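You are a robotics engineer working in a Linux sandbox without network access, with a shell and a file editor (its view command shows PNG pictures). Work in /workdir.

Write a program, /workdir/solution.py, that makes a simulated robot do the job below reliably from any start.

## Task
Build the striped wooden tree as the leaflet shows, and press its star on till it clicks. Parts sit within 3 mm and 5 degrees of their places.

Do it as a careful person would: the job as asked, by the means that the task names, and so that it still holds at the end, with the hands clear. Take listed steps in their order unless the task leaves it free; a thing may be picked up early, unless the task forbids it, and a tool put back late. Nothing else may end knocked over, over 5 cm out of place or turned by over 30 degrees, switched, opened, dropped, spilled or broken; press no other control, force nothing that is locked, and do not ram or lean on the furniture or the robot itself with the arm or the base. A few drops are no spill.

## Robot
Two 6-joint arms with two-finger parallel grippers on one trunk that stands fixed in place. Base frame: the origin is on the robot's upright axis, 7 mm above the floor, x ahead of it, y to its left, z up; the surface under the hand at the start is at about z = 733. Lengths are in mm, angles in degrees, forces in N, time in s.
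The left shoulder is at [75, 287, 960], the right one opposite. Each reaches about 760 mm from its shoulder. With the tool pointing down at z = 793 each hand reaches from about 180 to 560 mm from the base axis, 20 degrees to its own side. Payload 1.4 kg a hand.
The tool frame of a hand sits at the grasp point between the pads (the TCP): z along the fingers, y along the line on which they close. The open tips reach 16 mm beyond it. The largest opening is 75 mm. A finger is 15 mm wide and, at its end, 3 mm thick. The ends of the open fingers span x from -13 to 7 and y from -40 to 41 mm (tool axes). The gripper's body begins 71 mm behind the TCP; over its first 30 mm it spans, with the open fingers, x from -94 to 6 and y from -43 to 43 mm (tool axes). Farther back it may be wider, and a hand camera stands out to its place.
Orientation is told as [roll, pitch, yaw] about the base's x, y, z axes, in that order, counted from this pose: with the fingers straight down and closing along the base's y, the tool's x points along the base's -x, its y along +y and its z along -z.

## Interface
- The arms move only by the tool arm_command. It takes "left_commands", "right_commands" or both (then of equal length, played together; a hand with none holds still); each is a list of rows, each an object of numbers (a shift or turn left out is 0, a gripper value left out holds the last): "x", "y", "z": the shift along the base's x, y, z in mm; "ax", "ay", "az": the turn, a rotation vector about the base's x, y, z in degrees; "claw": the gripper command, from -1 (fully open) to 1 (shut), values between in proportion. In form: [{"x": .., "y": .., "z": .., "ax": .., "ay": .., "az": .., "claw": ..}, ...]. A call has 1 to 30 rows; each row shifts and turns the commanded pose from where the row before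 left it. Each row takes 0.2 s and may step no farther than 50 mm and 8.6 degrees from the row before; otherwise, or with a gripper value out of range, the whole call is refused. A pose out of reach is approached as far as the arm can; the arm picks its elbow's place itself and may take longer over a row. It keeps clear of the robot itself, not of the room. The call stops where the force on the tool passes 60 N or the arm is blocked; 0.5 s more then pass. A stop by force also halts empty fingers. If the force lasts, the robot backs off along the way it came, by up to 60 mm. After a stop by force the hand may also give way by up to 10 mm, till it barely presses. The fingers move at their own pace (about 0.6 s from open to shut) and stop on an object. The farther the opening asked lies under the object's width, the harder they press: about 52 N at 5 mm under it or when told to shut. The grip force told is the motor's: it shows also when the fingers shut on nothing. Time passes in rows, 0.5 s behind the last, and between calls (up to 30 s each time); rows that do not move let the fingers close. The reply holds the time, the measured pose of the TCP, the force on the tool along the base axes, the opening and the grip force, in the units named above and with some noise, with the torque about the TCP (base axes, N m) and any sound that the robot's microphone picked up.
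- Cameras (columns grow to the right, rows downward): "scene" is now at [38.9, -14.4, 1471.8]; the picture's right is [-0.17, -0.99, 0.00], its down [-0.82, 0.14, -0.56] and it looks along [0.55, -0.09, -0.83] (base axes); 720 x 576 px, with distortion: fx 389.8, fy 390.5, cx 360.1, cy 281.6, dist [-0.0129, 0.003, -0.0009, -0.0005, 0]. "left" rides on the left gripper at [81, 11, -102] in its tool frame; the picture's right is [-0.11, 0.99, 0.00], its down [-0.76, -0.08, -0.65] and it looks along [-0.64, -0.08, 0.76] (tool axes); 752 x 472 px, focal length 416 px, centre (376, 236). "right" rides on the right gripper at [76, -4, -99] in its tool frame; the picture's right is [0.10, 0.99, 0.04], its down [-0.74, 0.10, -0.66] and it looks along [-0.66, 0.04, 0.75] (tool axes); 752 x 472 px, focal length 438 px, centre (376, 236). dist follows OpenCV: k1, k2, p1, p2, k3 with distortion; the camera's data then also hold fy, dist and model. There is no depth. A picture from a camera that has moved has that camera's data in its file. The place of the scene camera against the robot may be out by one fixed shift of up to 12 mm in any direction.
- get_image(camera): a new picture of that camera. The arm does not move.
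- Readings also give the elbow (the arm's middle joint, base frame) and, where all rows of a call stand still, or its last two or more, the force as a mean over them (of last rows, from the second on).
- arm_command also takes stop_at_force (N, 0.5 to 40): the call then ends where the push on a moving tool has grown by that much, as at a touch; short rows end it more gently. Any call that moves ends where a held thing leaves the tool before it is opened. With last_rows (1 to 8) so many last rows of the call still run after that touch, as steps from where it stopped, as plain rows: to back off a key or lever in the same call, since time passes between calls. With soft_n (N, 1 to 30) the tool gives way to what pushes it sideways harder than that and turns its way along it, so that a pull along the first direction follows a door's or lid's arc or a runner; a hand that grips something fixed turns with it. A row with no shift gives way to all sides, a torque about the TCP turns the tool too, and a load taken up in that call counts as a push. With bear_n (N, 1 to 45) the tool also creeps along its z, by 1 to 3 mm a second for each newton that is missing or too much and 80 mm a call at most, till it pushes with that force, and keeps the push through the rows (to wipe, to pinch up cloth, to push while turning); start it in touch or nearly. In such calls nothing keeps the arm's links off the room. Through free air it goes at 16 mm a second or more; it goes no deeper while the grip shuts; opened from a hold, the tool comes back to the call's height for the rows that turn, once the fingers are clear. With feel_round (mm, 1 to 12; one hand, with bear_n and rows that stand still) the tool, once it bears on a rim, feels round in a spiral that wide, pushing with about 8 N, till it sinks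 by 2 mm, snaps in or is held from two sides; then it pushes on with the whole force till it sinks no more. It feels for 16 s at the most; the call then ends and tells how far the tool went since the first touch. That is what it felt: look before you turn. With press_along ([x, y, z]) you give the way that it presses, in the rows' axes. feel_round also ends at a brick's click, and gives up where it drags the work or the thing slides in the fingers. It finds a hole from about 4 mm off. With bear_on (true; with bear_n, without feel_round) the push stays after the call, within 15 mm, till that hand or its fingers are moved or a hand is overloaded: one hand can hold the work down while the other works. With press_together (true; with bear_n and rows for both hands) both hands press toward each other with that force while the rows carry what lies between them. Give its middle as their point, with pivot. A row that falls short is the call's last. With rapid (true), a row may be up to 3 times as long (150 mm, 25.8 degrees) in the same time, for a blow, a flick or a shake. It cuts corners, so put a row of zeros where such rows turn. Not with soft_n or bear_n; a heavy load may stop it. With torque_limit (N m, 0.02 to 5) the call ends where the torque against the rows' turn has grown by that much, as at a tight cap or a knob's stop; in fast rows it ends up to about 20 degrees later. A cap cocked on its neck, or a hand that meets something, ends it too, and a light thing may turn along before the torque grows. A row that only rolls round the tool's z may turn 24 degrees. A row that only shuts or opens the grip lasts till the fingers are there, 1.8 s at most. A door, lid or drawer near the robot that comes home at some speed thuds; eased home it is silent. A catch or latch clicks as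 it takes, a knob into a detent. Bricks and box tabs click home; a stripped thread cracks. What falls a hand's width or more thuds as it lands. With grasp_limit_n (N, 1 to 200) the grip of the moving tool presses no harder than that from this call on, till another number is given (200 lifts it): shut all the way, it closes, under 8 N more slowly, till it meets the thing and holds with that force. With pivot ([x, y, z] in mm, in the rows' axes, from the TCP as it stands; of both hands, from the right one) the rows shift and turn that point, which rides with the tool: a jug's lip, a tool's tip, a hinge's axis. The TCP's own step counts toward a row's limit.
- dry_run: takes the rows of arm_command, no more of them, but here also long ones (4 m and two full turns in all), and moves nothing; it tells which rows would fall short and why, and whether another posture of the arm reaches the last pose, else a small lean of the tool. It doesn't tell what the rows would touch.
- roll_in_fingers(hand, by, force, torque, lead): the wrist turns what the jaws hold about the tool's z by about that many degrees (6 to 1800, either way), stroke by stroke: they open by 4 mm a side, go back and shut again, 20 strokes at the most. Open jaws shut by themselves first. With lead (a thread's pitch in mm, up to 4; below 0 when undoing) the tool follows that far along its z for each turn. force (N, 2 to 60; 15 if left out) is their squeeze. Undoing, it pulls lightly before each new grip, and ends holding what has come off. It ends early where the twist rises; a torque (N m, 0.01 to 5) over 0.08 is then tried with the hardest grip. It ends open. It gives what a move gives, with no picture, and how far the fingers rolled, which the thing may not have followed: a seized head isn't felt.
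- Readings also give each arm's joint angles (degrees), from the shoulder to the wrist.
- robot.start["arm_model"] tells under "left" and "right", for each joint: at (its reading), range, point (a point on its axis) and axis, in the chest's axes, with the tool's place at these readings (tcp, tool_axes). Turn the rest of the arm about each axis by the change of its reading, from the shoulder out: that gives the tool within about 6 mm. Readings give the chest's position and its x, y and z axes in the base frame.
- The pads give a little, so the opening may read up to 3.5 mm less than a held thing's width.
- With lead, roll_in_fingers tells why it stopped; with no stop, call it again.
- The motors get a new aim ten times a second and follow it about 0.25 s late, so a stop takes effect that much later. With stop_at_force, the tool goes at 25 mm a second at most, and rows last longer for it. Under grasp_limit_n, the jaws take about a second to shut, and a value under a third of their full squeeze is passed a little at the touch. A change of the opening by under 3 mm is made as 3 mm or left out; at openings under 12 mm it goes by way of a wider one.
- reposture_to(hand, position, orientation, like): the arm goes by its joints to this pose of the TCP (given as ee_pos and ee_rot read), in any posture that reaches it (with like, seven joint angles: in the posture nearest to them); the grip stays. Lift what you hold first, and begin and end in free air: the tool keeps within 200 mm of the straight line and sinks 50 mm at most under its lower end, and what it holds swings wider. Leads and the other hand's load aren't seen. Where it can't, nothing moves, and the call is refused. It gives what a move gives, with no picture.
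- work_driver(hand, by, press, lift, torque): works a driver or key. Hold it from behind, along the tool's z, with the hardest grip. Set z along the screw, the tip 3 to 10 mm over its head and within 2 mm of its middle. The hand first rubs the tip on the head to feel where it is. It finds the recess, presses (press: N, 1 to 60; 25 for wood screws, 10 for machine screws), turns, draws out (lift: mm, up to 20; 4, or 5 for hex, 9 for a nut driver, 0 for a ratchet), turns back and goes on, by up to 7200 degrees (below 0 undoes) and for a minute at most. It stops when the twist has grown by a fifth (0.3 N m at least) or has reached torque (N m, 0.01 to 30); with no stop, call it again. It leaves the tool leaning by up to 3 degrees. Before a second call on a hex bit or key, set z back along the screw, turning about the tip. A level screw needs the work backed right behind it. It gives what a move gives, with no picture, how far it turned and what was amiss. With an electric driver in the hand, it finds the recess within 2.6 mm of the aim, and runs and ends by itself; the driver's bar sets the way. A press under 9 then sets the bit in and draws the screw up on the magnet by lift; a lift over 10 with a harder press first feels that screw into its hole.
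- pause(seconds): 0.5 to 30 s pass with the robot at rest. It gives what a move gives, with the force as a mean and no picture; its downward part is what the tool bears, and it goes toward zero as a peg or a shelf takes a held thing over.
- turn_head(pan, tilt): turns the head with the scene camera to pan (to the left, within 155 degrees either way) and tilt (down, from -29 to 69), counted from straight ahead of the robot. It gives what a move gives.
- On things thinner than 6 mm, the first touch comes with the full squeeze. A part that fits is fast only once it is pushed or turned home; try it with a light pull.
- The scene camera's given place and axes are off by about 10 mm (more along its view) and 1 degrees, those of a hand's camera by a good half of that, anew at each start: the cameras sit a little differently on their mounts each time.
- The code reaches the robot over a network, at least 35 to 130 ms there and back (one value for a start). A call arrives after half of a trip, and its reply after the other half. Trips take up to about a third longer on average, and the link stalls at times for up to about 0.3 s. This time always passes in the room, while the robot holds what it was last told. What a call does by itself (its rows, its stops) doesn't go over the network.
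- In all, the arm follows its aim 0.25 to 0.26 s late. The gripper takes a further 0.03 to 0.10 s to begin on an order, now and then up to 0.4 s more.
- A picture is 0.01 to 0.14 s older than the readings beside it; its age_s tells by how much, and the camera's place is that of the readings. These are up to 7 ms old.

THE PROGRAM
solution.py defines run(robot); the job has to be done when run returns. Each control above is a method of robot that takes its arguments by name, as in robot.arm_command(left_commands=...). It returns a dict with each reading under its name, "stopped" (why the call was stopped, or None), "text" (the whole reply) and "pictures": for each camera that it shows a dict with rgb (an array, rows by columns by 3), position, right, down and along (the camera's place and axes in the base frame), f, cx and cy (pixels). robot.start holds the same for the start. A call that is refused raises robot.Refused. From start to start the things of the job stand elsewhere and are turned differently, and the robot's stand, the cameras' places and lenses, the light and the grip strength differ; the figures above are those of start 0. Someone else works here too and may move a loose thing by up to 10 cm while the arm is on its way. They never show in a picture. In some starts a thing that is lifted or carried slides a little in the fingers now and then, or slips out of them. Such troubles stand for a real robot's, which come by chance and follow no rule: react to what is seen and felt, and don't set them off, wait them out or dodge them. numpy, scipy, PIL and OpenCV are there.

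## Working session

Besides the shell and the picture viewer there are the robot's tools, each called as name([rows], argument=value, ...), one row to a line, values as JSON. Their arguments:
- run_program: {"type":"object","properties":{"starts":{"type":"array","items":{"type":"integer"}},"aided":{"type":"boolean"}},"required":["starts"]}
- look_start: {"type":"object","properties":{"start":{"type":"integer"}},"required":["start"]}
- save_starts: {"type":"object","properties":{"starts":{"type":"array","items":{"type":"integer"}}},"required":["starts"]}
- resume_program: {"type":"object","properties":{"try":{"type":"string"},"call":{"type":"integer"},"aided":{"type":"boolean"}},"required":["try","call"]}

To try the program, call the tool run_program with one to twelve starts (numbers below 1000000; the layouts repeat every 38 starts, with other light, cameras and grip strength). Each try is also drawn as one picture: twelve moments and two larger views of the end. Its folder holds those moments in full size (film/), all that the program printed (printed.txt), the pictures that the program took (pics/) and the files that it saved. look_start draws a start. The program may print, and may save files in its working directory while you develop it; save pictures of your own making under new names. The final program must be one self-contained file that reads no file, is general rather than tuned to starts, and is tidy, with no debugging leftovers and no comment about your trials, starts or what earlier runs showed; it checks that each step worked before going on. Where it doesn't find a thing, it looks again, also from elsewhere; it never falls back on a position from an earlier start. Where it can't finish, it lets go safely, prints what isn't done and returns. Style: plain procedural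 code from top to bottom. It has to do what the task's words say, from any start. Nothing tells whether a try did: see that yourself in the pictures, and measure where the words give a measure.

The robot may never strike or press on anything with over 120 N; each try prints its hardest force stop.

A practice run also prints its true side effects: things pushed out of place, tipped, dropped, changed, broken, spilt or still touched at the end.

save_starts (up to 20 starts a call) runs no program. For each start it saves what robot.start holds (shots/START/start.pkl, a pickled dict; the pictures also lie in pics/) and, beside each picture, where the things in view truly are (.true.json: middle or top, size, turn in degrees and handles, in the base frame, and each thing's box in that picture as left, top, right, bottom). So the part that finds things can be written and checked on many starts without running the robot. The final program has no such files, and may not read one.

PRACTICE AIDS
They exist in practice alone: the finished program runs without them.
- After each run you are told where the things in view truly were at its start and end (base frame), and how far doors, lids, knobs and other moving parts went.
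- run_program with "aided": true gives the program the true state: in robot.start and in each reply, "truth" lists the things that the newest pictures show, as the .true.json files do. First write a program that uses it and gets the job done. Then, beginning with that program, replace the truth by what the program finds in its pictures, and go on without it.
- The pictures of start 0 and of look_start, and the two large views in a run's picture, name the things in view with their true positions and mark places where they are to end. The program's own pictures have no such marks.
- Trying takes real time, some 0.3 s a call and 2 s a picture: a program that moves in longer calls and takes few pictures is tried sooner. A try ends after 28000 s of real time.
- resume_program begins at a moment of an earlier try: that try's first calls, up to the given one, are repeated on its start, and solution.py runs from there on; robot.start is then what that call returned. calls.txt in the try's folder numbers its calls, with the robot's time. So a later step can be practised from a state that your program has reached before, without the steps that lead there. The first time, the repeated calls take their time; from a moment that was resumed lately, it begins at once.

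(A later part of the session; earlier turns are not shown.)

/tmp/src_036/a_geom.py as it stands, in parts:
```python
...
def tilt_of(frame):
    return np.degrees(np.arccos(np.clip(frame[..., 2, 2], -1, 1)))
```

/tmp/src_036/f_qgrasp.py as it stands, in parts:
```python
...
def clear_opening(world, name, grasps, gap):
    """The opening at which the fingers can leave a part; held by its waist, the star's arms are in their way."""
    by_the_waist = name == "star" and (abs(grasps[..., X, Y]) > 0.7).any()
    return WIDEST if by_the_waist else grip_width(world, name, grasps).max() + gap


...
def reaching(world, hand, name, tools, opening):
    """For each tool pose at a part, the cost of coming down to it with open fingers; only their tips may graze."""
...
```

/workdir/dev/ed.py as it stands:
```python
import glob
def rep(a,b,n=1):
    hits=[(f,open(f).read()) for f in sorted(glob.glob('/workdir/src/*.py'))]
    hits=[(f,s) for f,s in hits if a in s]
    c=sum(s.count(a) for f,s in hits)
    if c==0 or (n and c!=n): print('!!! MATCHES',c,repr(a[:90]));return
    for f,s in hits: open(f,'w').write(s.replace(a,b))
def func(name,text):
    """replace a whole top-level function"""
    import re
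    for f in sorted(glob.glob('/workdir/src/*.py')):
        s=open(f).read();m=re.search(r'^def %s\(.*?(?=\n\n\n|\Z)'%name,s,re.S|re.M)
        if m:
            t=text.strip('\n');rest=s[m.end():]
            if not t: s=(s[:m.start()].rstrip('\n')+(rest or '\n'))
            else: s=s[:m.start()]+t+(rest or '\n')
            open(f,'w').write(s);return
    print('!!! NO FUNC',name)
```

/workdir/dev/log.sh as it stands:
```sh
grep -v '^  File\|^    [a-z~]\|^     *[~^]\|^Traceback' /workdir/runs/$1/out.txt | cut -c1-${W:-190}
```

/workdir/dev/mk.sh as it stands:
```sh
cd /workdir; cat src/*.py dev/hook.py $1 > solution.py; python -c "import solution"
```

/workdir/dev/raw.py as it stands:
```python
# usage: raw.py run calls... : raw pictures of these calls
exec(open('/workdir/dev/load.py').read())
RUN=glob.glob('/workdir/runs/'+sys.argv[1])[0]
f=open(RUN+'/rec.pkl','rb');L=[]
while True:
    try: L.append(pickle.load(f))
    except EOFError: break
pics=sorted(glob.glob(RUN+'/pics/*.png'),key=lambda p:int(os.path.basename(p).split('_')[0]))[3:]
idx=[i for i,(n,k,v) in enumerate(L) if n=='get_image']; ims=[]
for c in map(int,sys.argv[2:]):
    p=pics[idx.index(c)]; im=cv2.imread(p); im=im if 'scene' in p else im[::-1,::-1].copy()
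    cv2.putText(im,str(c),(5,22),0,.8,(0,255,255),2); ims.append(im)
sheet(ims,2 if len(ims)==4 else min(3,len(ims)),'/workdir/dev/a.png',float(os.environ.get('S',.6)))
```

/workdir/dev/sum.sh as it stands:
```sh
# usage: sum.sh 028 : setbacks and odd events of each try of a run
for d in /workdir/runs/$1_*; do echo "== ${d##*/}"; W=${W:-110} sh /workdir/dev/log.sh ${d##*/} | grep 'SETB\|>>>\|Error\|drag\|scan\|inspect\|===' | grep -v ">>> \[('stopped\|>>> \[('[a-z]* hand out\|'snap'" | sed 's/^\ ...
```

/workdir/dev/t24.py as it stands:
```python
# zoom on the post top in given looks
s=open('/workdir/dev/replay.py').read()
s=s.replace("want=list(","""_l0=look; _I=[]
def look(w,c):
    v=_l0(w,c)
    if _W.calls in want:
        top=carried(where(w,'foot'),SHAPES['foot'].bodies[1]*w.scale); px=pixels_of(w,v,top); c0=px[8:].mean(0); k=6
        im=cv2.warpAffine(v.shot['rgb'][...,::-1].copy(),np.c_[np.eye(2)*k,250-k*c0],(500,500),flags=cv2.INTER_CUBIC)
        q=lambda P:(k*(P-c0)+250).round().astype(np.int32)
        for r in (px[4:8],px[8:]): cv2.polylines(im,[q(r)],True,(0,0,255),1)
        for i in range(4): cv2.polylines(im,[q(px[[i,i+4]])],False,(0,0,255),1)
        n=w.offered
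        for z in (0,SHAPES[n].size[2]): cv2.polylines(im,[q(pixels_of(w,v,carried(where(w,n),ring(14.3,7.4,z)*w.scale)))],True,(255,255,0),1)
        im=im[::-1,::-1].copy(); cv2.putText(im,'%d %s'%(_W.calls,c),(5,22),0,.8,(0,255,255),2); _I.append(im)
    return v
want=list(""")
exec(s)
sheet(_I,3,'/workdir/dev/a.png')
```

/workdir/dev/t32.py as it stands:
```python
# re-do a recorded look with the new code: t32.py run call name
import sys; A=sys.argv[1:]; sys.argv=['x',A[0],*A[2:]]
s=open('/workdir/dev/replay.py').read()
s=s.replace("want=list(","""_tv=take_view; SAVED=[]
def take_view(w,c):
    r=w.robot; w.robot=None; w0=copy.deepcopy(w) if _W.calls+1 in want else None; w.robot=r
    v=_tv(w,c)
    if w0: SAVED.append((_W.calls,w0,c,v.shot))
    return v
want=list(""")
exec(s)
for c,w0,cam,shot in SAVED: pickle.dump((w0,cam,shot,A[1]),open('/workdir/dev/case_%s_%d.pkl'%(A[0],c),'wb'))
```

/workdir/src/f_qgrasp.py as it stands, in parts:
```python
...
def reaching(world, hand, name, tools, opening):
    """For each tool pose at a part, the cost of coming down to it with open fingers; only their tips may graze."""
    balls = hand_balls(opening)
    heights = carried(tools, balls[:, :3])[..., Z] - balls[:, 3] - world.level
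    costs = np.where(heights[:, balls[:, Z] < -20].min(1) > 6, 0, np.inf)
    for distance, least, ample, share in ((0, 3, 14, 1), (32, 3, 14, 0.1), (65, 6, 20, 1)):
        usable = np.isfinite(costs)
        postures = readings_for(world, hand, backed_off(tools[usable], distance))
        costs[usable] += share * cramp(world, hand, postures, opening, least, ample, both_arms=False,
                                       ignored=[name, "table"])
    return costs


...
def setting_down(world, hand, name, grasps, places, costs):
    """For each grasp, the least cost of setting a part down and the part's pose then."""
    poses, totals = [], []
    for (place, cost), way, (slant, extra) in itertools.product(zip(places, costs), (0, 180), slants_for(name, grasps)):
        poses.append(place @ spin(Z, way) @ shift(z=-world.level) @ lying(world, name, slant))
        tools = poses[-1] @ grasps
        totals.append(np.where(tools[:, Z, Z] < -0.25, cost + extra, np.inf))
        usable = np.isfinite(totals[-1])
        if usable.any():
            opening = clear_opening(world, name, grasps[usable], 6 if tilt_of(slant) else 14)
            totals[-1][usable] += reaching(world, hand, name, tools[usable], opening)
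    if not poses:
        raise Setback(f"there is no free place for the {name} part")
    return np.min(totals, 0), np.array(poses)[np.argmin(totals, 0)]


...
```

```bash
cd /workdir && sed -n '/^def reaching/,/^def swings/p;/^def slants_for/,/^def moving_grasp/p' runs/026_start199/solution.py; W=150 sh dev/log.sh 026_start199 | awk '$1>=497 && $1<=620' | grep -E "search|SETB|put_down|slid|fingers|drag" | head -60; for r in 024_start3 025_start5; do sed -n '/^# drops/,$p' runs/$r/solution.py; done; grep -h "search.*True" runs/02[45]_*/out.txt | grep -v scene | cut -c1-110
```

```text
def reaching(world, hand, name, tools, opening):
    """For each tool pose at a part, the cost of coming down to it with open fingers."""
    return sum(cramp(world, hand, readings_for(world, hand, at), opening, least, ample, both_arms=False,
                     ignored=[name, "table"])
               for at, least, ample in ((tools, 3, 14), (backed_off(tools), 6, 20)))


def swings_free(world, name, approaches, grasps):
def slants_for(name, grasps):
    """The slants at which a part may be let go, each with its cost for each grasp.

    A block that can't be set upright is let go on an edge, so that it tips over one face further."""
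    if name in SLATS:
        needed = np.select([grasps[:, Z, Z] > 0.6, abs(grasps[:, Z, Y]) > 0.7], [113, 36], 0)
        return [(spin(X, roll), np.where(needed == abs(roll), 6 * abs(grasps[:, X, Z]) * (needed > 0), np.inf))
                for roll in {*needed, *-needed}]
    on_edge = [*spin(X, [31, -31, 149, -149]), *spin(Y, [41, -41, 139, -139])] if name == "trunk" else []
    return [(np.eye(4), np.zeros(len(grasps)))] + [(slant, np.full(len(grasps), 5.0)) for slant in on_edge]


def setting_down(world, hand, name, grasps, places, costs):
    """For each grasp, the least cost of setting a part down and the part's pose then."""
    poses, totals = [], []
    for (place, cost), way, (slant, extra) in itertools.product(zip(places, costs), (0, 180), slants_for(name, grasps)):
        poses.append(place @ spin(Z, way) @ shift(z=-world.level) @ lying(world, name, slant))
        tools = poses[-1] @ grasps
        totals.append(np.where(tools[:, Z, Z] < -0.25, cost + extra, np.inf))
        usable = np.isfinite(totals[-1])
        if usable.any():
            opening = grip_width(world, name, grasps[usable]).max() + (6 if tilt_of(slant) else 14)
            totals[-1][usable] += reaching(world, hand, name, tools[usable], opening)
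    if not poses:
        raise Setback(f"there is no free place for the {name} part")
    return np.min(totals, 0), np.array(poses)[np.argmin(totals, 0)]


def moving_grasp(world, name, places):
 498   884 search scene blue False 
 501   890  search left blue True (array([439.1, -81.6, 761.1]), 125, 179)
 503   895 search scene blue False 
 507   907    search right blue False 
 507   907    SETBACK the blue part is not where it was
 510   915 search scene blue False 
 513   922  search left blue False 
 517   934  search right blue False 
 520   938  search right blue False 
 524   947  search left blue False 
 527   951  search left blue False 
 531   958  search left blue False 
 536   970  search right blue False 
 539   974  search right blue False 
 543   982  search left blue False 
 547   990  search left blue False 
 547   990  SETBACK the blue part can't be found
 549   992 search scene blue False 
 552   998  search left blue True (array([ 440.5, -143.3,  742.8]), 33, 1)
 554  1003 search scene blue False 
 557  1009  search right blue False 
 557  1009  SETBACK the blue part is not where it was
 559  1013 search scene blue False 
 562  1019  search left blue True (array([ 443.1, -150. ,  742.7]), 32, 2)
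 564  1024 search scene blue False 
 567  1030  search right blue False 
 567  1030  SETBACK the blue part is not where it was
 569  1034 search scene blue False 
 572  1040  search left blue True (array([ 443.2, -148.8,  742.6]), 33, 1)
 574  1046 search scene blue False 
 577  1051  search right blue False 
 577  1051  SETBACK the blue part is not where it was
 579  1056 search scene blue False 
 582  1061  search left blue True (array([437.9, -82.1, 760.5]), 127, 178)
 584  1066 search scene blue False 
 588  1078    search right blue False 
 588  1078    SETBACK the blue part is not where it was
 591  1087 search scene blue False 
 594  1092  search left blue True (array([ 442.4, -146.2,  742.4]), 33, 2)
 596  1098 search scene blue False 
 599  1103  search right blue False 
 599  1103  SETBACK the blue part is not where it was
 601  1107 search scene blue False 
 604  1113  search left blue True (array([ 442.3, -148.3,  742.3]), 33, 2)
 606  1118 search scene blue False 
 609  1124  search right blue False 
 609  1124  SETBACK the blue part is not where it was
 611  1128 search scene blue False 
 614  1134  search left blue True (array([ 442.5, -146.6,  742.2]), 32, 2)
 616  1139 search scene blue False 
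 619  1144  search right blue False 
 619  1144  SETBACK the blue part is not where it was
  54   123    search right red True (array([ 411.4, -138.1,  740.1]), -16, 90)
  96   204  search right star True (array([360. , -31. , 728.4]), 110, 0)
 117   247    search left star True (array([491.8,  42.3, 734.7]), -85, 90)
 140   291    search left star True (array([395.6,  40. , 733.4]), -105, 90)
  50    99  search left blue True (array([339. , 292.1, 739.5]), 100, 1)
  54   110    search left orange True (array([345.6, 222.2, 749.7]), 35, 91)
 113   241    search right star True (array([357.9,  69.9, 758.2]), -37, 90)
 136   287    search left star True (array([351.5,  80.2, 758.1]), -25, 90)
  76   156    search right pink True (array([294.6, -20.4, 764.3]), 146, 165)
  96   193    search left pink True (array([337.8,  31.5, 760.1]), -41, 90)
 157   318    search left star True (array([404.4,  68.4, 756.5]), -24, 90)
 173   356    search left star True (array([409.7,  63.1, 756.5]), -24, 90)
 189   392    search right star True (array([411.4,  59.2, 756.1]), -24, 90)
```

```bash
cd /workdir && cat > /tmp/e7.py <<'E'
exec(open('/workdir/dev/ed.py').read())
rep('def reaching(world, hand, name, tools, opening):','def reaching(world, hand, name, tools, opening, lowest=6):')
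rep('.min(1) > 6, 0, np.inf)','.min(1) > lowest, 0, np.inf)')
rep('''            opening = clear_opening(world, name, grasps[usable], 6 if tilt_of(slant) else 14)
            totals[-1][usable] += reaching(world, hand, name, tools[usable], opening)
''','''            gap, lowest = (6, 1) if tilt_of(slant) else (14, 6)
            opening = clear_opening(world, name, grasps[usable], gap)
            totals[-1][usable] += reaching(world, hand, name, tools[usable], opening, lowest)
''')
E
python /tmp/e7.py; rm -f dev/bad_* /tmp/mc?.txt; for i in 1 2; do python dev/t35.py $i 440 > /tmp/mc$i.txt 2>&1 & done; wait; cat /tmp/mc?.txt | awk '{print $1,$2,$3}' | sort | uniq -c; grep -h -E "BAD|drag" /tmp/mc?.txt | cut -c1-170
```

```text
     94 ok drop 1
     72 ok drop 2
    154 ok shift 0
ok  drop 2 58 pink [676. -68.] 57 foot [460.  70.] gap172 drag move-pink90 move-pink0
ok  shift 0 72 green [181.  52.] -95 foot [ 390. -110.] gap41 drag move-green0
ok  shift 0 72 orange [177. 345.] 94 foot [ 390. -110.] gap81 drag move-orange0
ok  drop 2 64 cream [ 538. -174.] 179 foot [ 510. -110.] gap7 drag move-cream90 move-cream0
ok  drop 1 63 star [399.  57.] 7 foot [331.  46.] gap8 drag
```

```bash
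cd /workdir && sh dev/mk.sh && echo ok
```

```text
ok
```

run_program(starts=[334,306,327,307])

```text
start 334: the program ran to its end; ended at 871 s after 470 calls; force stops 0; side effects: none; picture: runs/037_start334/film.png
truly, at the start (base frame, mm): tree foot middle [482.0, 155.0, 853.0], turned -163.0 degrees; tree trunk middle [356.0, 49.0, 766.0], turned 139.0 degrees; green tree slat middle [366.0, -246.0, 762.0], turned -173.0 degrees; red tree slat middle [363.0, 361.0, 762.0], turned 53.0 degrees; teal tree slat middle [531.0, -198.0, 762.0], turned -132.0 degrees; orange tree slat middle [206.0, 393.0, 762.0], turned 11.0 degrees; cream tree slat middle [455.0, -1.0, 762.0], turned 60.0 degrees; purple tree slat middle [264.0, 85.0, 762.0], turned -73.0 degrees; blue tree slat middle [475.0, 390.0, 762.0], turned -144.0 degrees; pink tree slat middle [426.0, -89.0, 762.0], turned -93.0 degrees; tree star middle [318.0, 10.0, 786.0], turned -88.0 degrees; tree parts board middle [388.0, 100.0, 755.0], turned -79.0 degrees
truly, at the end (base frame, mm): tree foot middle [438.0, 119.0, 853.0], turned -143.0 degrees; tree trunk middle [437.0, 119.0, 789.0], turned 37.0 degrees; green tree slat middle [438.0, 119.0, 810.0], turned -143.0 degrees; red tree slat middle [437.0, 119.0, 827.0], turned 37.0 degrees; teal tree slat middle [438.0, 119.0, 844.0], turned -143.0 degrees; orange tree slat middle [438.0, 119.0, 862.0], turned -143.0 degrees; cream tree slat middle [437.0, 119.0, 879.0], turned 37.0 degrees; purple tree slat middle [438.0, 119.0, 896.0], turned 37.0 degrees; blue tree slat middle [438.0, 119.0, 913.0], turned -143.0 degrees; pink tree slat middle [438.0, 119.0, 931.0], turned -143.0 degrees; tree star middle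 [438.0, 119.0, 973.0], turned 37.0 degrees; painted t-shirt middle [455.0, 687.0, 780.0], its own corners (two of the hem, then the upper outer ends) [[531.0, 707.0, 749.0], [462.0, 685.0, 749.0], [387.0, 774.0, 749.0], [524.0, 623.0, 749.0]], the middle of its top edge [368.0, 692.0, 753.0], 20% lying open
The tree is built and its star has clicked on.

start 306: the program ran to its end; ended at 893 s after 511 calls; force stops 0; side effects: none; picture: runs/037_start306/film.png
truly, at the start (base frame, mm): tree foot middle [582.0, -70.0, 836.0], turned 172.0 degrees; tree trunk middle [404.0, -91.0, 751.0], turned -107.0 degrees; green tree slat middle [444.0, 98.0, 748.0], turned 92.0 degrees; red tree slat middle [630.0, -275.0, 748.0], turned 106.0 degrees; teal tree slat middle [519.0, -233.0, 748.0], turned -14.0 degrees; orange tree slat middle [384.0, 27.0, 748.0], turned 88.0 degrees; cream tree slat middle [611.0, 138.0, 748.0], turned 116.0 degrees; purple tree slat middle [425.0, -343.0, 748.0], turned -109.0 degrees; blue tree slat middle [361.0, 181.0, 748.0], turned -47.0 degrees; pink tree slat middle [549.0, -426.0, 748.0], turned -41.0 degrees; tree star middle [421.0, -191.0, 771.0], turned 103.0 degrees; tree parts board middle [500.0, -119.0, 740.0], turned -90.0 degrees
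truly, at the end (base frame, mm): tree foot middle [490.0, -37.0, 836.0], turned -168.0 degrees; tree trunk middle [489.0, -37.0, 774.0], turned -169.0 degrees; green tree slat middle [489.0, -37.0, 794.0], turned 11.0 degrees; red tree slat middle [489.0, -37.0, 811.0], turned -168.0 degrees; teal tree slat middle [489.0, -37.0, 828.0], turned 12.0 degrees; orange tree slat middle [489.0, -37.0, 844.0], turned 11.0 degrees; cream tree slat middle [489.0, -37.0, 861.0], turned -168.0 degrees; purple tree slat middle [489.0, -37.0, 878.0], turned -168.0 degrees; blue tree slat middle [489.0, -37.0, 895.0], turned 12.0 degrees; pink tree slat middle [489.0, -37.0, 912.0], turned 12.0 degrees; tree star middle [490.0, -37.0, 953.0], turned 11.0 degrees
The tree is built and its star has clicked on.

start 327: the program ran to its end; ended at 1236 s after 706 calls; force stops 0; side effects: none; picture: runs/037_start327/film.png
truly, at the start (base frame, mm): tree foot middle [593.0, -29.0, 850.0], turned -82.0 degrees; tree trunk middle [405.0, -40.0, 761.0], turned -116.0 degrees; green tree slat middle [503.0, 227.0, 757.0], turned 104.0 degrees; red tree slat middle [571.0, -162.0, 757.0], turned -44.0 degrees; teal tree slat middle [495.0, -364.0, 757.0], turned -127.0 degrees; orange tree slat middle [364.0, 40.0, 757.0], turned -120.0 degrees; cream tree slat middle [586.0, 174.0, 757.0], turned -87.0 degrees; purple tree slat middle [327.0, -260.0, 757.0], turned 89.0 degrees; blue tree slat middle [440.0, 168.0, 757.0], turned -31.0 degrees; pink tree slat middle [622.0, -292.0, 756.0], turned 150.0 degrees; tree star middle [386.0, -142.0, 782.0], turned 88.0 degrees; tree parts board middle [474.0, -47.0, 750.0], turned -92.0 degrees
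truly, at the end (base frame, mm): tree foot middle [469.0, 44.0, 850.0], turned -144.0 degrees; tree trunk middle [469.0, 44.0, 785.0], turned -144.0 degrees; green tree slat middle [469.0, 44.0, 806.0], turned 36.0 degrees; red tree slat middle [469.0, 44.0, 824.0], turned 35.0 degrees; teal tree slat middle [469.0, 44.0, 842.0], turned -145.0 degrees; orange tree slat middle [469.0, 44.0, 859.0], turned -145.0 degrees; cream tree slat middle [469.0, 44.0, 877.0], turned 36.0 degrees; purple tree slat middle [469.0, 44.0, 895.0], turned 37.0 degrees; blue tree slat middle [470.0, 44.0, 913.0], turned 36.0 degrees; pink tree slat middle [469.0, 44.0, 931.0], turned -144.0 degrees; tree star middle [469.0, 44.0, 974.0], turned 36.0 degrees
The tree is built and its star has clicked on.

start 307: the program ran to its end; ended at 818 s after 447 calls; force stops 0; side effects: none; picture: runs/037_start307/film.png
truly, at the start (base frame, mm): tree foot middle [491.0, 149.0, 840.0], turned 54.0 degrees; tree trunk middle [359.0, 128.0, 756.0], turned 68.0 degrees; green tree slat middle [393.0, 311.0, 752.0], turned -78.0 degrees; red tree slat middle [441.0, -226.0, 752.0], turned 12.0 degrees; teal tree slat middle [397.0, -51.0, 752.0], turned -77.0 degrees; orange tree slat middle [230.0, 136.0, 750.0], turned 99.0 degrees; cream tree slat middle [503.0, 293.0, 752.0], turned 4.0 degrees; purple tree slat middle [244.0, -135.0, 751.0], turned 106.0 degrees; blue tree slat middle [329.0, 266.0, 752.0], turned -65.0 degrees; pink tree slat middle [308.0, -232.0, 752.0], turned 79.0 degrees; tree star middle [317.0, 25.0, 775.0], turned 102.0 degrees; tree parts board middle [387.0, 95.0, 745.0], turned -88.0 degrees; painted t-shirt middle [552.0,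 671.0, 770.0], its own corners (two of the hem, then the upper outer ends) [[631.0, 677.0, 739.0], [559.0, 667.0, 739.0], [500.0, 768.0, 739.0], [609.0, 595.0, 739.0]], the middle of its top edge [468.0, 691.0, 743.0], 20% lying open; tree leaflet middle [706.0, 190.0, 871.0], turned -93.0 degrees
truly, at the end (base frame, mm): tree foot middle [443.0, 85.0, 840.0], turned 36.0 degrees; tree trunk middle [443.0, 85.0, 778.0], turned -144.0 degrees; green tree slat middle [443.0, 85.0, 799.0], turned 34.0 degrees; red tree slat middle [443.0, 85.0, 815.0], turned 36.0 degrees; teal tree slat middle [443.0, 85.0, 832.0], turned -144.0 degrees; orange tree slat middle [443.0, 85.0, 849.0], turned 36.0 degrees; cream tree slat middle [443.0, 85.0, 866.0], turned 36.0 degrees; purple tree slat middle [443.0, 85.0, 883.0], turned 36.0 degrees; blue tree slat middle [443.0, 85.0, 899.0], turned 36.0 degrees; pink tree slat middle [443.0, 85.0, 916.0], turned -144.0 degrees; tree star middle [443.0, 85.0, 958.0], turned -144.0 degrees
The tree is built and its star has clicked on.
```

```bash
cd /workdir && cp -r src /tmp/src_037; sh dev/sum.sh 037 | cut -c1-200; python dev/t25.py '03[67]_*' | tail -30
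```

```text
== 037_start306
== 037_start307
== 037_start327
  57 ! the trunk part lies elsewhere than was thought
 163 ! the green part did not go onto the post
 191 ! the green part did not go onto the post
 253 ! the green part does not come in line with the post
 325 ! stopped in row 7 (right hand): the held thing left the tool
 593 ! the blue part did not go onto the post
== 037_start334
cols: lead2 moved2 z0 z1 m4 m5 lev4 lev5 out0 drift_out drift off0
deep 68 
 [ 3.21  1.92  5.24 -8.91 -0.23 -0.05  0.45  0.27 -0.62  1.05  1.28  0.79] 
 [0.44 0.43 1.44 2.32 0.22 0.12 0.24 0.2  0.41 0.62 0.59 0.34]
mid 53 
 [ 2.94  1.29  6.42 -3.64 -0.16 -0.08  0.54  0.27 -0.59  0.67  1.12  0.83] 
 [0.22 0.36 1.51 1.4  0.15 0.11 0.25 0.21 0.36 0.7  0.57 0.31]
top 2 
 [ 2.81  1.    9.45  1.9   0.08 -0.02  0.3   0.23 -0.73  0.05  0.56  0.79] 
 [0.01 0.   0.05 0.1  0.01 0.02 0.04 0.21 0.35 0.41 0.05 0.35]
stuck 4 
 [ 3.02  0.8   7.3   2.8  -0.14 -0.68  0.46  0.5  -0.41  0.56  1.32  0.56] 
 [0.41 0.04 0.89 2.15 0.06 0.74 0.28 0.32 0.55 0.68 0.64 0.48]
036_start338 262 teal [  4.7   3.3   8.3 -10.6  -0.3   0.1   0.1   0.   -0.8   1.4   1.4   0.8]
036_start338 428 blue [  4.5   3.    3.5 -10.5  -0.6   0.    0.7   0.3  -0.8   2.    2.1   0.9]
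037_start327 155 green [ 3.1  0.3  5.4 -1.7 -0.2  0.1  0.2  0.7 -0.7 -2.2  2.7  1.1]
037_start327 619 blue [ 4.   2.2  9.5 -7.5 -0.6 -0.4  0.3  0.5 -0.5  2.5  2.5  1. ]
037_start327 540 purple [ 3.2  1.8  9.1 -6.4 -0.2 -0.   0.9  0.  -0.5  1.5  2.6  0.8]
```

```bash
cd /workdir; W=150 sh dev/log.sh 037_start327 | awk '$1>=148 && $1<=275' | grep -v Trying | cut -c1-140
```

```text
 148   297   settled green True [ 0.6  0.5  2.6 -0.5 -0.7 -0.2]
 149   297   look left 6 green:0.87/1 inhand [ 1.9  0.2 19.2] post [-1.4 -0.7  9.1 -2.4 -1.2 -0.6]
 150   297   look right 6 green:0.86/21 inhand [ 1.5  0.3 20. ] post [-1.5 -1.1  8.3 -1.6 -2.4 -0.6]
 152   300   settled green True [ 0.4 -0.2 -1.1 -0.6 -0.6 -0.3]
 153   300   look left 6 green:0.90/0 inhand [ 1.7  0.3 20. ] post [-0.4  1.3  5.6 -2.2 -1.8 -0.2]
 154   300   look right 6 green:0.85/10 inhand [ 1.6  0.4 20.2] post [-0.1  1.1  5.4 -1.8 -2.6 -0.2]
 154   300  dip left green
 155   302   wiggle left green
 157   306   wiggle left green
 159   311   wiggle left green
 162   315  look left 6 green:0.93/2 inhand [ 1.7  0.2 19.6] post [ 0.2  5.6 -1.1 -0.9 -1.5  0. ]
 163   315  look right 6 green:0.77/22 inhand [ 1.5  0.3 19.7] post [ 0.3  5.4 -1.1 -0.3 -2.6 -0. ]
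 163   315  SETBACK the green part did not go onto the post
 164   320  slid [ 0.2  1.5  1.7 -0.1 -0.6 -0.1] F [-1.0, 2.1, -2.0]
 167   327 look scene 9  inhand [ 1.5  0.3 19.7] post [-1.6  3.3 27.1  0.6 -0.  -0.1]
 167   327 thread left green
 167   327  line_up left green
 170   335   look left 7 green:0.89/1 inhand [ 1.8  0.2 19.2] post [-0.8  0.3 30.5 -0.6  1.4 -0.1]
 171   335   look right 6 green:0.77/8 inhand [ 1.8  0.1 18.7] post [-0.4  0.3 31.1  0.1  0.8 -0.2]
 172   339   slid [-1.   3.7 -4.1  0.1  0.3  0.4] F [1.4, -1.2, -0.2]
 174   342   settled green True [-0.4  0.5  1.3 -0.7 -1.  -0.6]
 175   342   look left 6 green:0.95/0 inhand [ 1.8  0.2 19.1] post [-1.9  0.5  6.6 -2.4 -2.2 -0.8]
 176   342   look right 6 green:0.79/10 inhand [ 1.6  0.2 19.4] post [-1.7  0.3  6.4 -1.8 -3.  -0.9]
 180   347   settled green True [-0.1 -0.5 -2.6 -1.  -0.8 -1. ]
 181   347   look left 6 green:0.94/1 inhand [ 1.8  0.1 18.9] post [-1.2  0.4  4.5 -2.8 -1.6 -0.9]
 182   347   look right 6 green:0.70/12 inhand [ 1.8  0.1 19.1] post [-0.8  0.3  4.4 -2.2 -2.4 -1. ]
 182   347  dip left green
 183   349   wiggle left green
 185   354   wiggle left green
 187   358   wiggle left green
 190   362  look left 5 green:0.95/1 inhand [ 1.9  0.1 18.9] post [-0.8  3.9 -0.3 -1.5 -2.6 -1. ]
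 191   362  look right 6 green:0.95/23 inhand [ 1.5  0.1 19.3] post [-0.8  3.8 -0.6 -0.5 -3.7 -1. ]
 191   362  SETBACK the green part did not go onto the post
 192   368  slid [-1.1  0.  -0.6  0.3 -0.2 -0. ] F [-1.2, 0.7, -0.7]
 195   374 look scene 9  inhand [ 1.5  0.1 19.3] post [-0.8  0.3 30.5  0.2 -0.2 -0.1]
 195   374 thread left green
 195   374  line_up left green
 197   380   look left 7 green:0.94/1 inhand [ 1.7  0.1 19.2] post [-1.9 -0.6 29.6 -0.6  0.8 -0.1]
 198   380   look right 6 green:0.84/15 inhand [ 1.4  0.2 19.9] post [-2.  -0.6 29.1  0.  -0.3 -0.1]
 199   384   slid [-2.1  0.4 -4.1  0.2  0.4 -0. ] F [1.2, -2.8, -0.4]
 200   386   settled green True [-0.5 -0.5 -3.1  0.3 -0.3 -0. ]
 201   386   look left 6 green:0.95/1 !trunk:0.43/2 inhand [ 1.8  0.1 19.1] post [-1.3  0.2  3.9 -1.5 -1.   0. ]
 202   386   look right 5 !green:0.57/11 inhand [ 1.8  0.1 19.1] post [-1.4  0.2  3.9 -1.5 -1.   0.4]
 209   395   settled green True [ 0.1  0.1 -1.4  0.5  0.   0.5]
 210   395   look left 8 green:0.68/16 inhand [ 2.1 -0.2 17.5] post [-1.8  1.4  5.3 -5.1 -1.9 -0.4]
 211   395   look right 5 !green:0.41/16 inhand [ 2.1 -0.2 17.4] post [-1.8  1.3  5.4 -5.1 -1.9 -0.3]
 217   404   settled green True [ 0.5  0.3 -0.2 -0.5 -0.5 -0.5]
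 218   404   look left 7 green:0.95/5 inhand [ 1.9  0.1 18.8] post [-2.2 -3.4  6.1 -2.4 -0.   0.2]
 219   404   look right 5 !green:0.54/10 inhand [ 1.9  0.1 18.7] post [-2.  -3.5  6.1 -2.4 -0.   0.4]
 221   407   settled green True [ 0.3  0.2 -3.   0.7  0.3  0.7]
 222   407   look left 8 green:0.96/1 inhand [ 1.8  0.1 19. ] post [-0.7  1.2  4.7 -1.3  0.2  0.7]
 223   407   look right 6 green:0.81/16 inhand [ 1.7  0.1 19.6] post [-0.3  1.3  4.2 -0.7 -0.8  0.8]
 224   409   settled green True [ 0.   0.3 -3.2  1.   0.6  0.7]
 225   409   look left 7 green:0.97/1 inhand [ 1.8  0.1 19. ] post [-0.8  1.2  4.1 -0.9 -0.1  0.6]
 226   409   look right 5 !green:0.65/15 inhand [ 1.8  0.1 19. ] post [-0.8  1.1  4.1 -0.9 -0.1  0.8]
 232   417   settled green True [ 0.3 -0.6 -1.7  0.6  0.3  0.7]
 233   417   look left 8 green:0.72/10 inhand [ 2.  -0.7 19.8] post [-1.3  1.7  3.1 -3.4 -0.8 -0.3]
 234   417   look right 5 !green:0.35/7 inhand [ 2.  -0.7 19.8] post [-1.3  1.6  3.1 -3.4 -0.8 -0.1]
 244   431   settled green False [ 0.   1.9 -2.1 -0.5 -0.5 -0.4]
 245   431   look left 6 green:0.93/3 inhand [ 1.4  0.1 22.6] post [-1.5 -1.4  3.8 -2.7 -0.6  0.3]
 246   431   look right 6 green:0.80/22 inhand [ 1.   0.1 23. ] post [-1.4 -1.4  3.7 -1.7 -1.8  0.4]
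 253   440   settled green True [-0.4  0.6 -1.8 -0.3 -0.7 -0.5]
 253   440   SETBACK the green part does not come in line with the post
 256   447 look scene 9  inhand [ 1.   0.1 22.9] post [-1.7  1.5  3.3 -1.2 -2.3 -0.7]
 256   447 put_down left green
 260   459  look left 3 green:0.90/4 !foot:0.21/1 inhand [ 1.5  0.  22.1]
 261   462  slid [ 2.8  2.2  2.8  0.5 -0.5 -0.1] F [-1.6, 0.1, 1.2]
 263   465  settled green True [ 1.5  2.2  1.4  2.4 -0.4 -1.5]
 263   465  let_go left green
 264   466   fingers 38 37.9 0.1
 269   476 look scene 11  
 269   476 approach right green
 273   485  look right 3 !foot:0.40/18 
 274   487  fingers 44 43.7 0.1
```

```bash
cd /workdir && W=150 sh dev/log.sh 037_start327 | awk '$1>=130 && $1<=147' | cut -c1-140; python dev/t32.py 037_start327 green 153 154 182 202; cp dev/a.png dev/b.png;  python dev/t24.py 037_start327 153 154 163 181 182 191
```

```text
 130   257  look left 3  
 131   259  fingers 44 43.5 0.1
 133   262  look left 3  
 134   264  slid [-2.2  2.5 -2.4  0.1  0.5  0.3] F [-1.9, 0.4, 1.7]
 135   264  look left 3  
 136   266  settled left True [ 0.5  0.5  0.5  0.5 -0.6 -0.1]
 137   268 fingers 0 23.2 60.0
 138   270 slid [ 2.4 -0.2 -1.  -0.1  0.  -0.1] F [0.3, -0.3, -2.0]
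 139   270 look left 3 green:1.00/5 inhand [ 2.1  0.1 18.5]
 139   270 thread left green
 139   270  line_up left green
 144   290   look left 7 green:0.85/4 inhand [ 2.   0.1 18.6] post [-0.9  0.2 29.9 -1.1  1.6 -0.2]
 145   290   look right 6 green:0.85/15 inhand [ 1.7  0.2 19.6] post [-0.8 -0.1 28.8 -0.1  0.5 -0.3]
 146   294   slid [ 0.3  2.7 -4.4  0.4  0.5  0.2] F [1.6, -1.2, 0.5]DIVERGED at 69
DIVERGED at 69
Traceback (most recent call last):
  File "/workdir/dev/t24.py", line 18, in <module>
    sheet(_I,3,'/workdir/dev/a.png')
    ~~~~~^^^^^^^^^^^^^^^^^^^^^^^^^^^
  File "<string>", line 25, in sheet
ValueError: max() iterable argument is empty
```

View /workdir/dev/b.png

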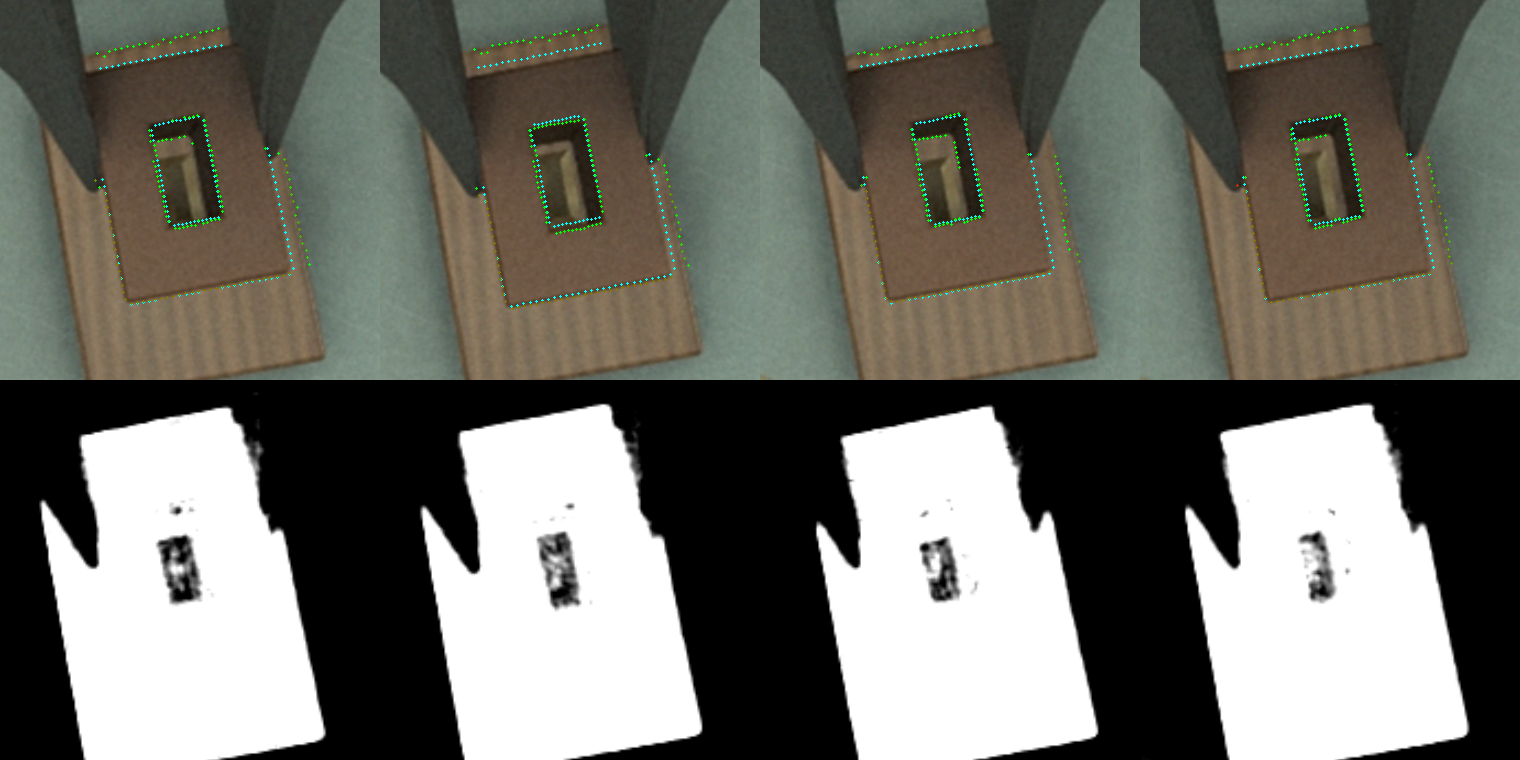

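View /workdir/dev/a.png

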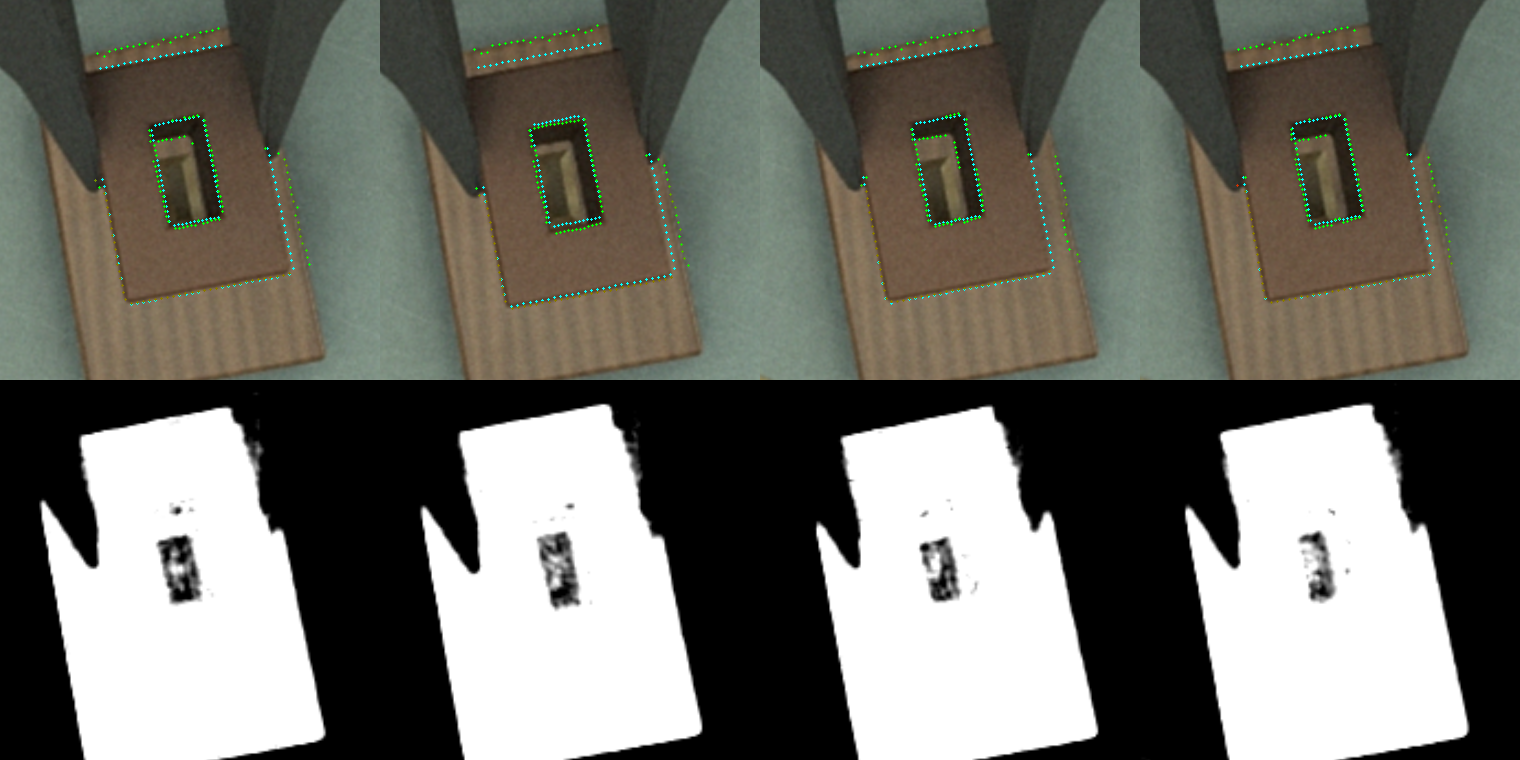

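```bash
cd /workdir && diff <(head -60 dev/replay.txt) <(head -60 runs/037_start327/out.txt) | head -12; W=150 sh dev/log.sh 037_start327 | awk '$1<=62' | cut -c1-140; S=1 python dev/raw.py 037_start327 153 154 181 182
```

```text
34c34
<   57   119  search left trunk True (array([425.2, -99.1, 747.5]), 73, 0)
---
>   57   119  search left trunk True (array([425.2, -99. , 747.5]), 73, 0)
42c42
<   65   146    fingers 53 44.0 0.1
---
>   65   146    fingers 44 44.0 0.1
43a44,60
>   68   152    slid [ 2.2  0.2  2.9  0.4 -0.3 -0.4] F [0.0, 0.1, 1.1]
>   69   152    look right 8  
>   71   155    settled right True [-1.1 -0.1  1.8 -0.4  0.1  0.3]
   3     9 look scene 0  
   3     9 calibrate
   6    18  look left 6 !foot:0.38/2 
   9    22  look left 4  
  12    28  look left 8  
  15    33  look left 8  
  19    42  look right 8  
  22    46  look right 8  
  25    51  look right 9  
  28    55  look right 10  
  30    59 look scene 11  
  30    59 move foot
  30    59  approach left foot
  33    73   look left 6  
  34    75   fingers 34 33.9 0.0
  36    77   look left 1  
  37    80   slid [-0.5 -0.6  6.6 -0.4 -0.1 -0.2] F [0.2, -1.8, 0.9]
  38    80   look left 1  
  39    82   settled left True [ 0.   1.2 -1.7  0.2  0.4  0.5]
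  40    83  fingers 0 13.4 59.4
  41    86  slid [ 0.5  0.6 -2.1  0.2  0.1  0. ] F [-1.9, 2.5, -4.2]
  42    86  look left 0  
  42    86  put_down left foot
  44    91   look left 2  
  45    94   slid [-0.9  1.3 -0.4  0.4  0.2  0.1] F [-0.9, -0.8, -0.6]
  45    94   settled foot True [-1.7  2.5 -0.5  0.4  0.2  0.1]
  45    94   let_go left foot
  46    96    fingers 28 27.5 0.1
  50   105 look scene 11  
  50   105 approach left trunk
  54   113  look left 8  
  55   115  fingers 53 53.0 0.0
  57   119  look left 5 !trunk:0.03/1 
  57   119  search left trunk True (array([425.2, -99. , 747.5]), 73, 0)
  57   119  SETBACK the trunk part lies elsewhere than was thought
  61   130 look scene 11  
  61   130 make_way trunk
  61   130  move trunk
  61   130   approach right trunk
```

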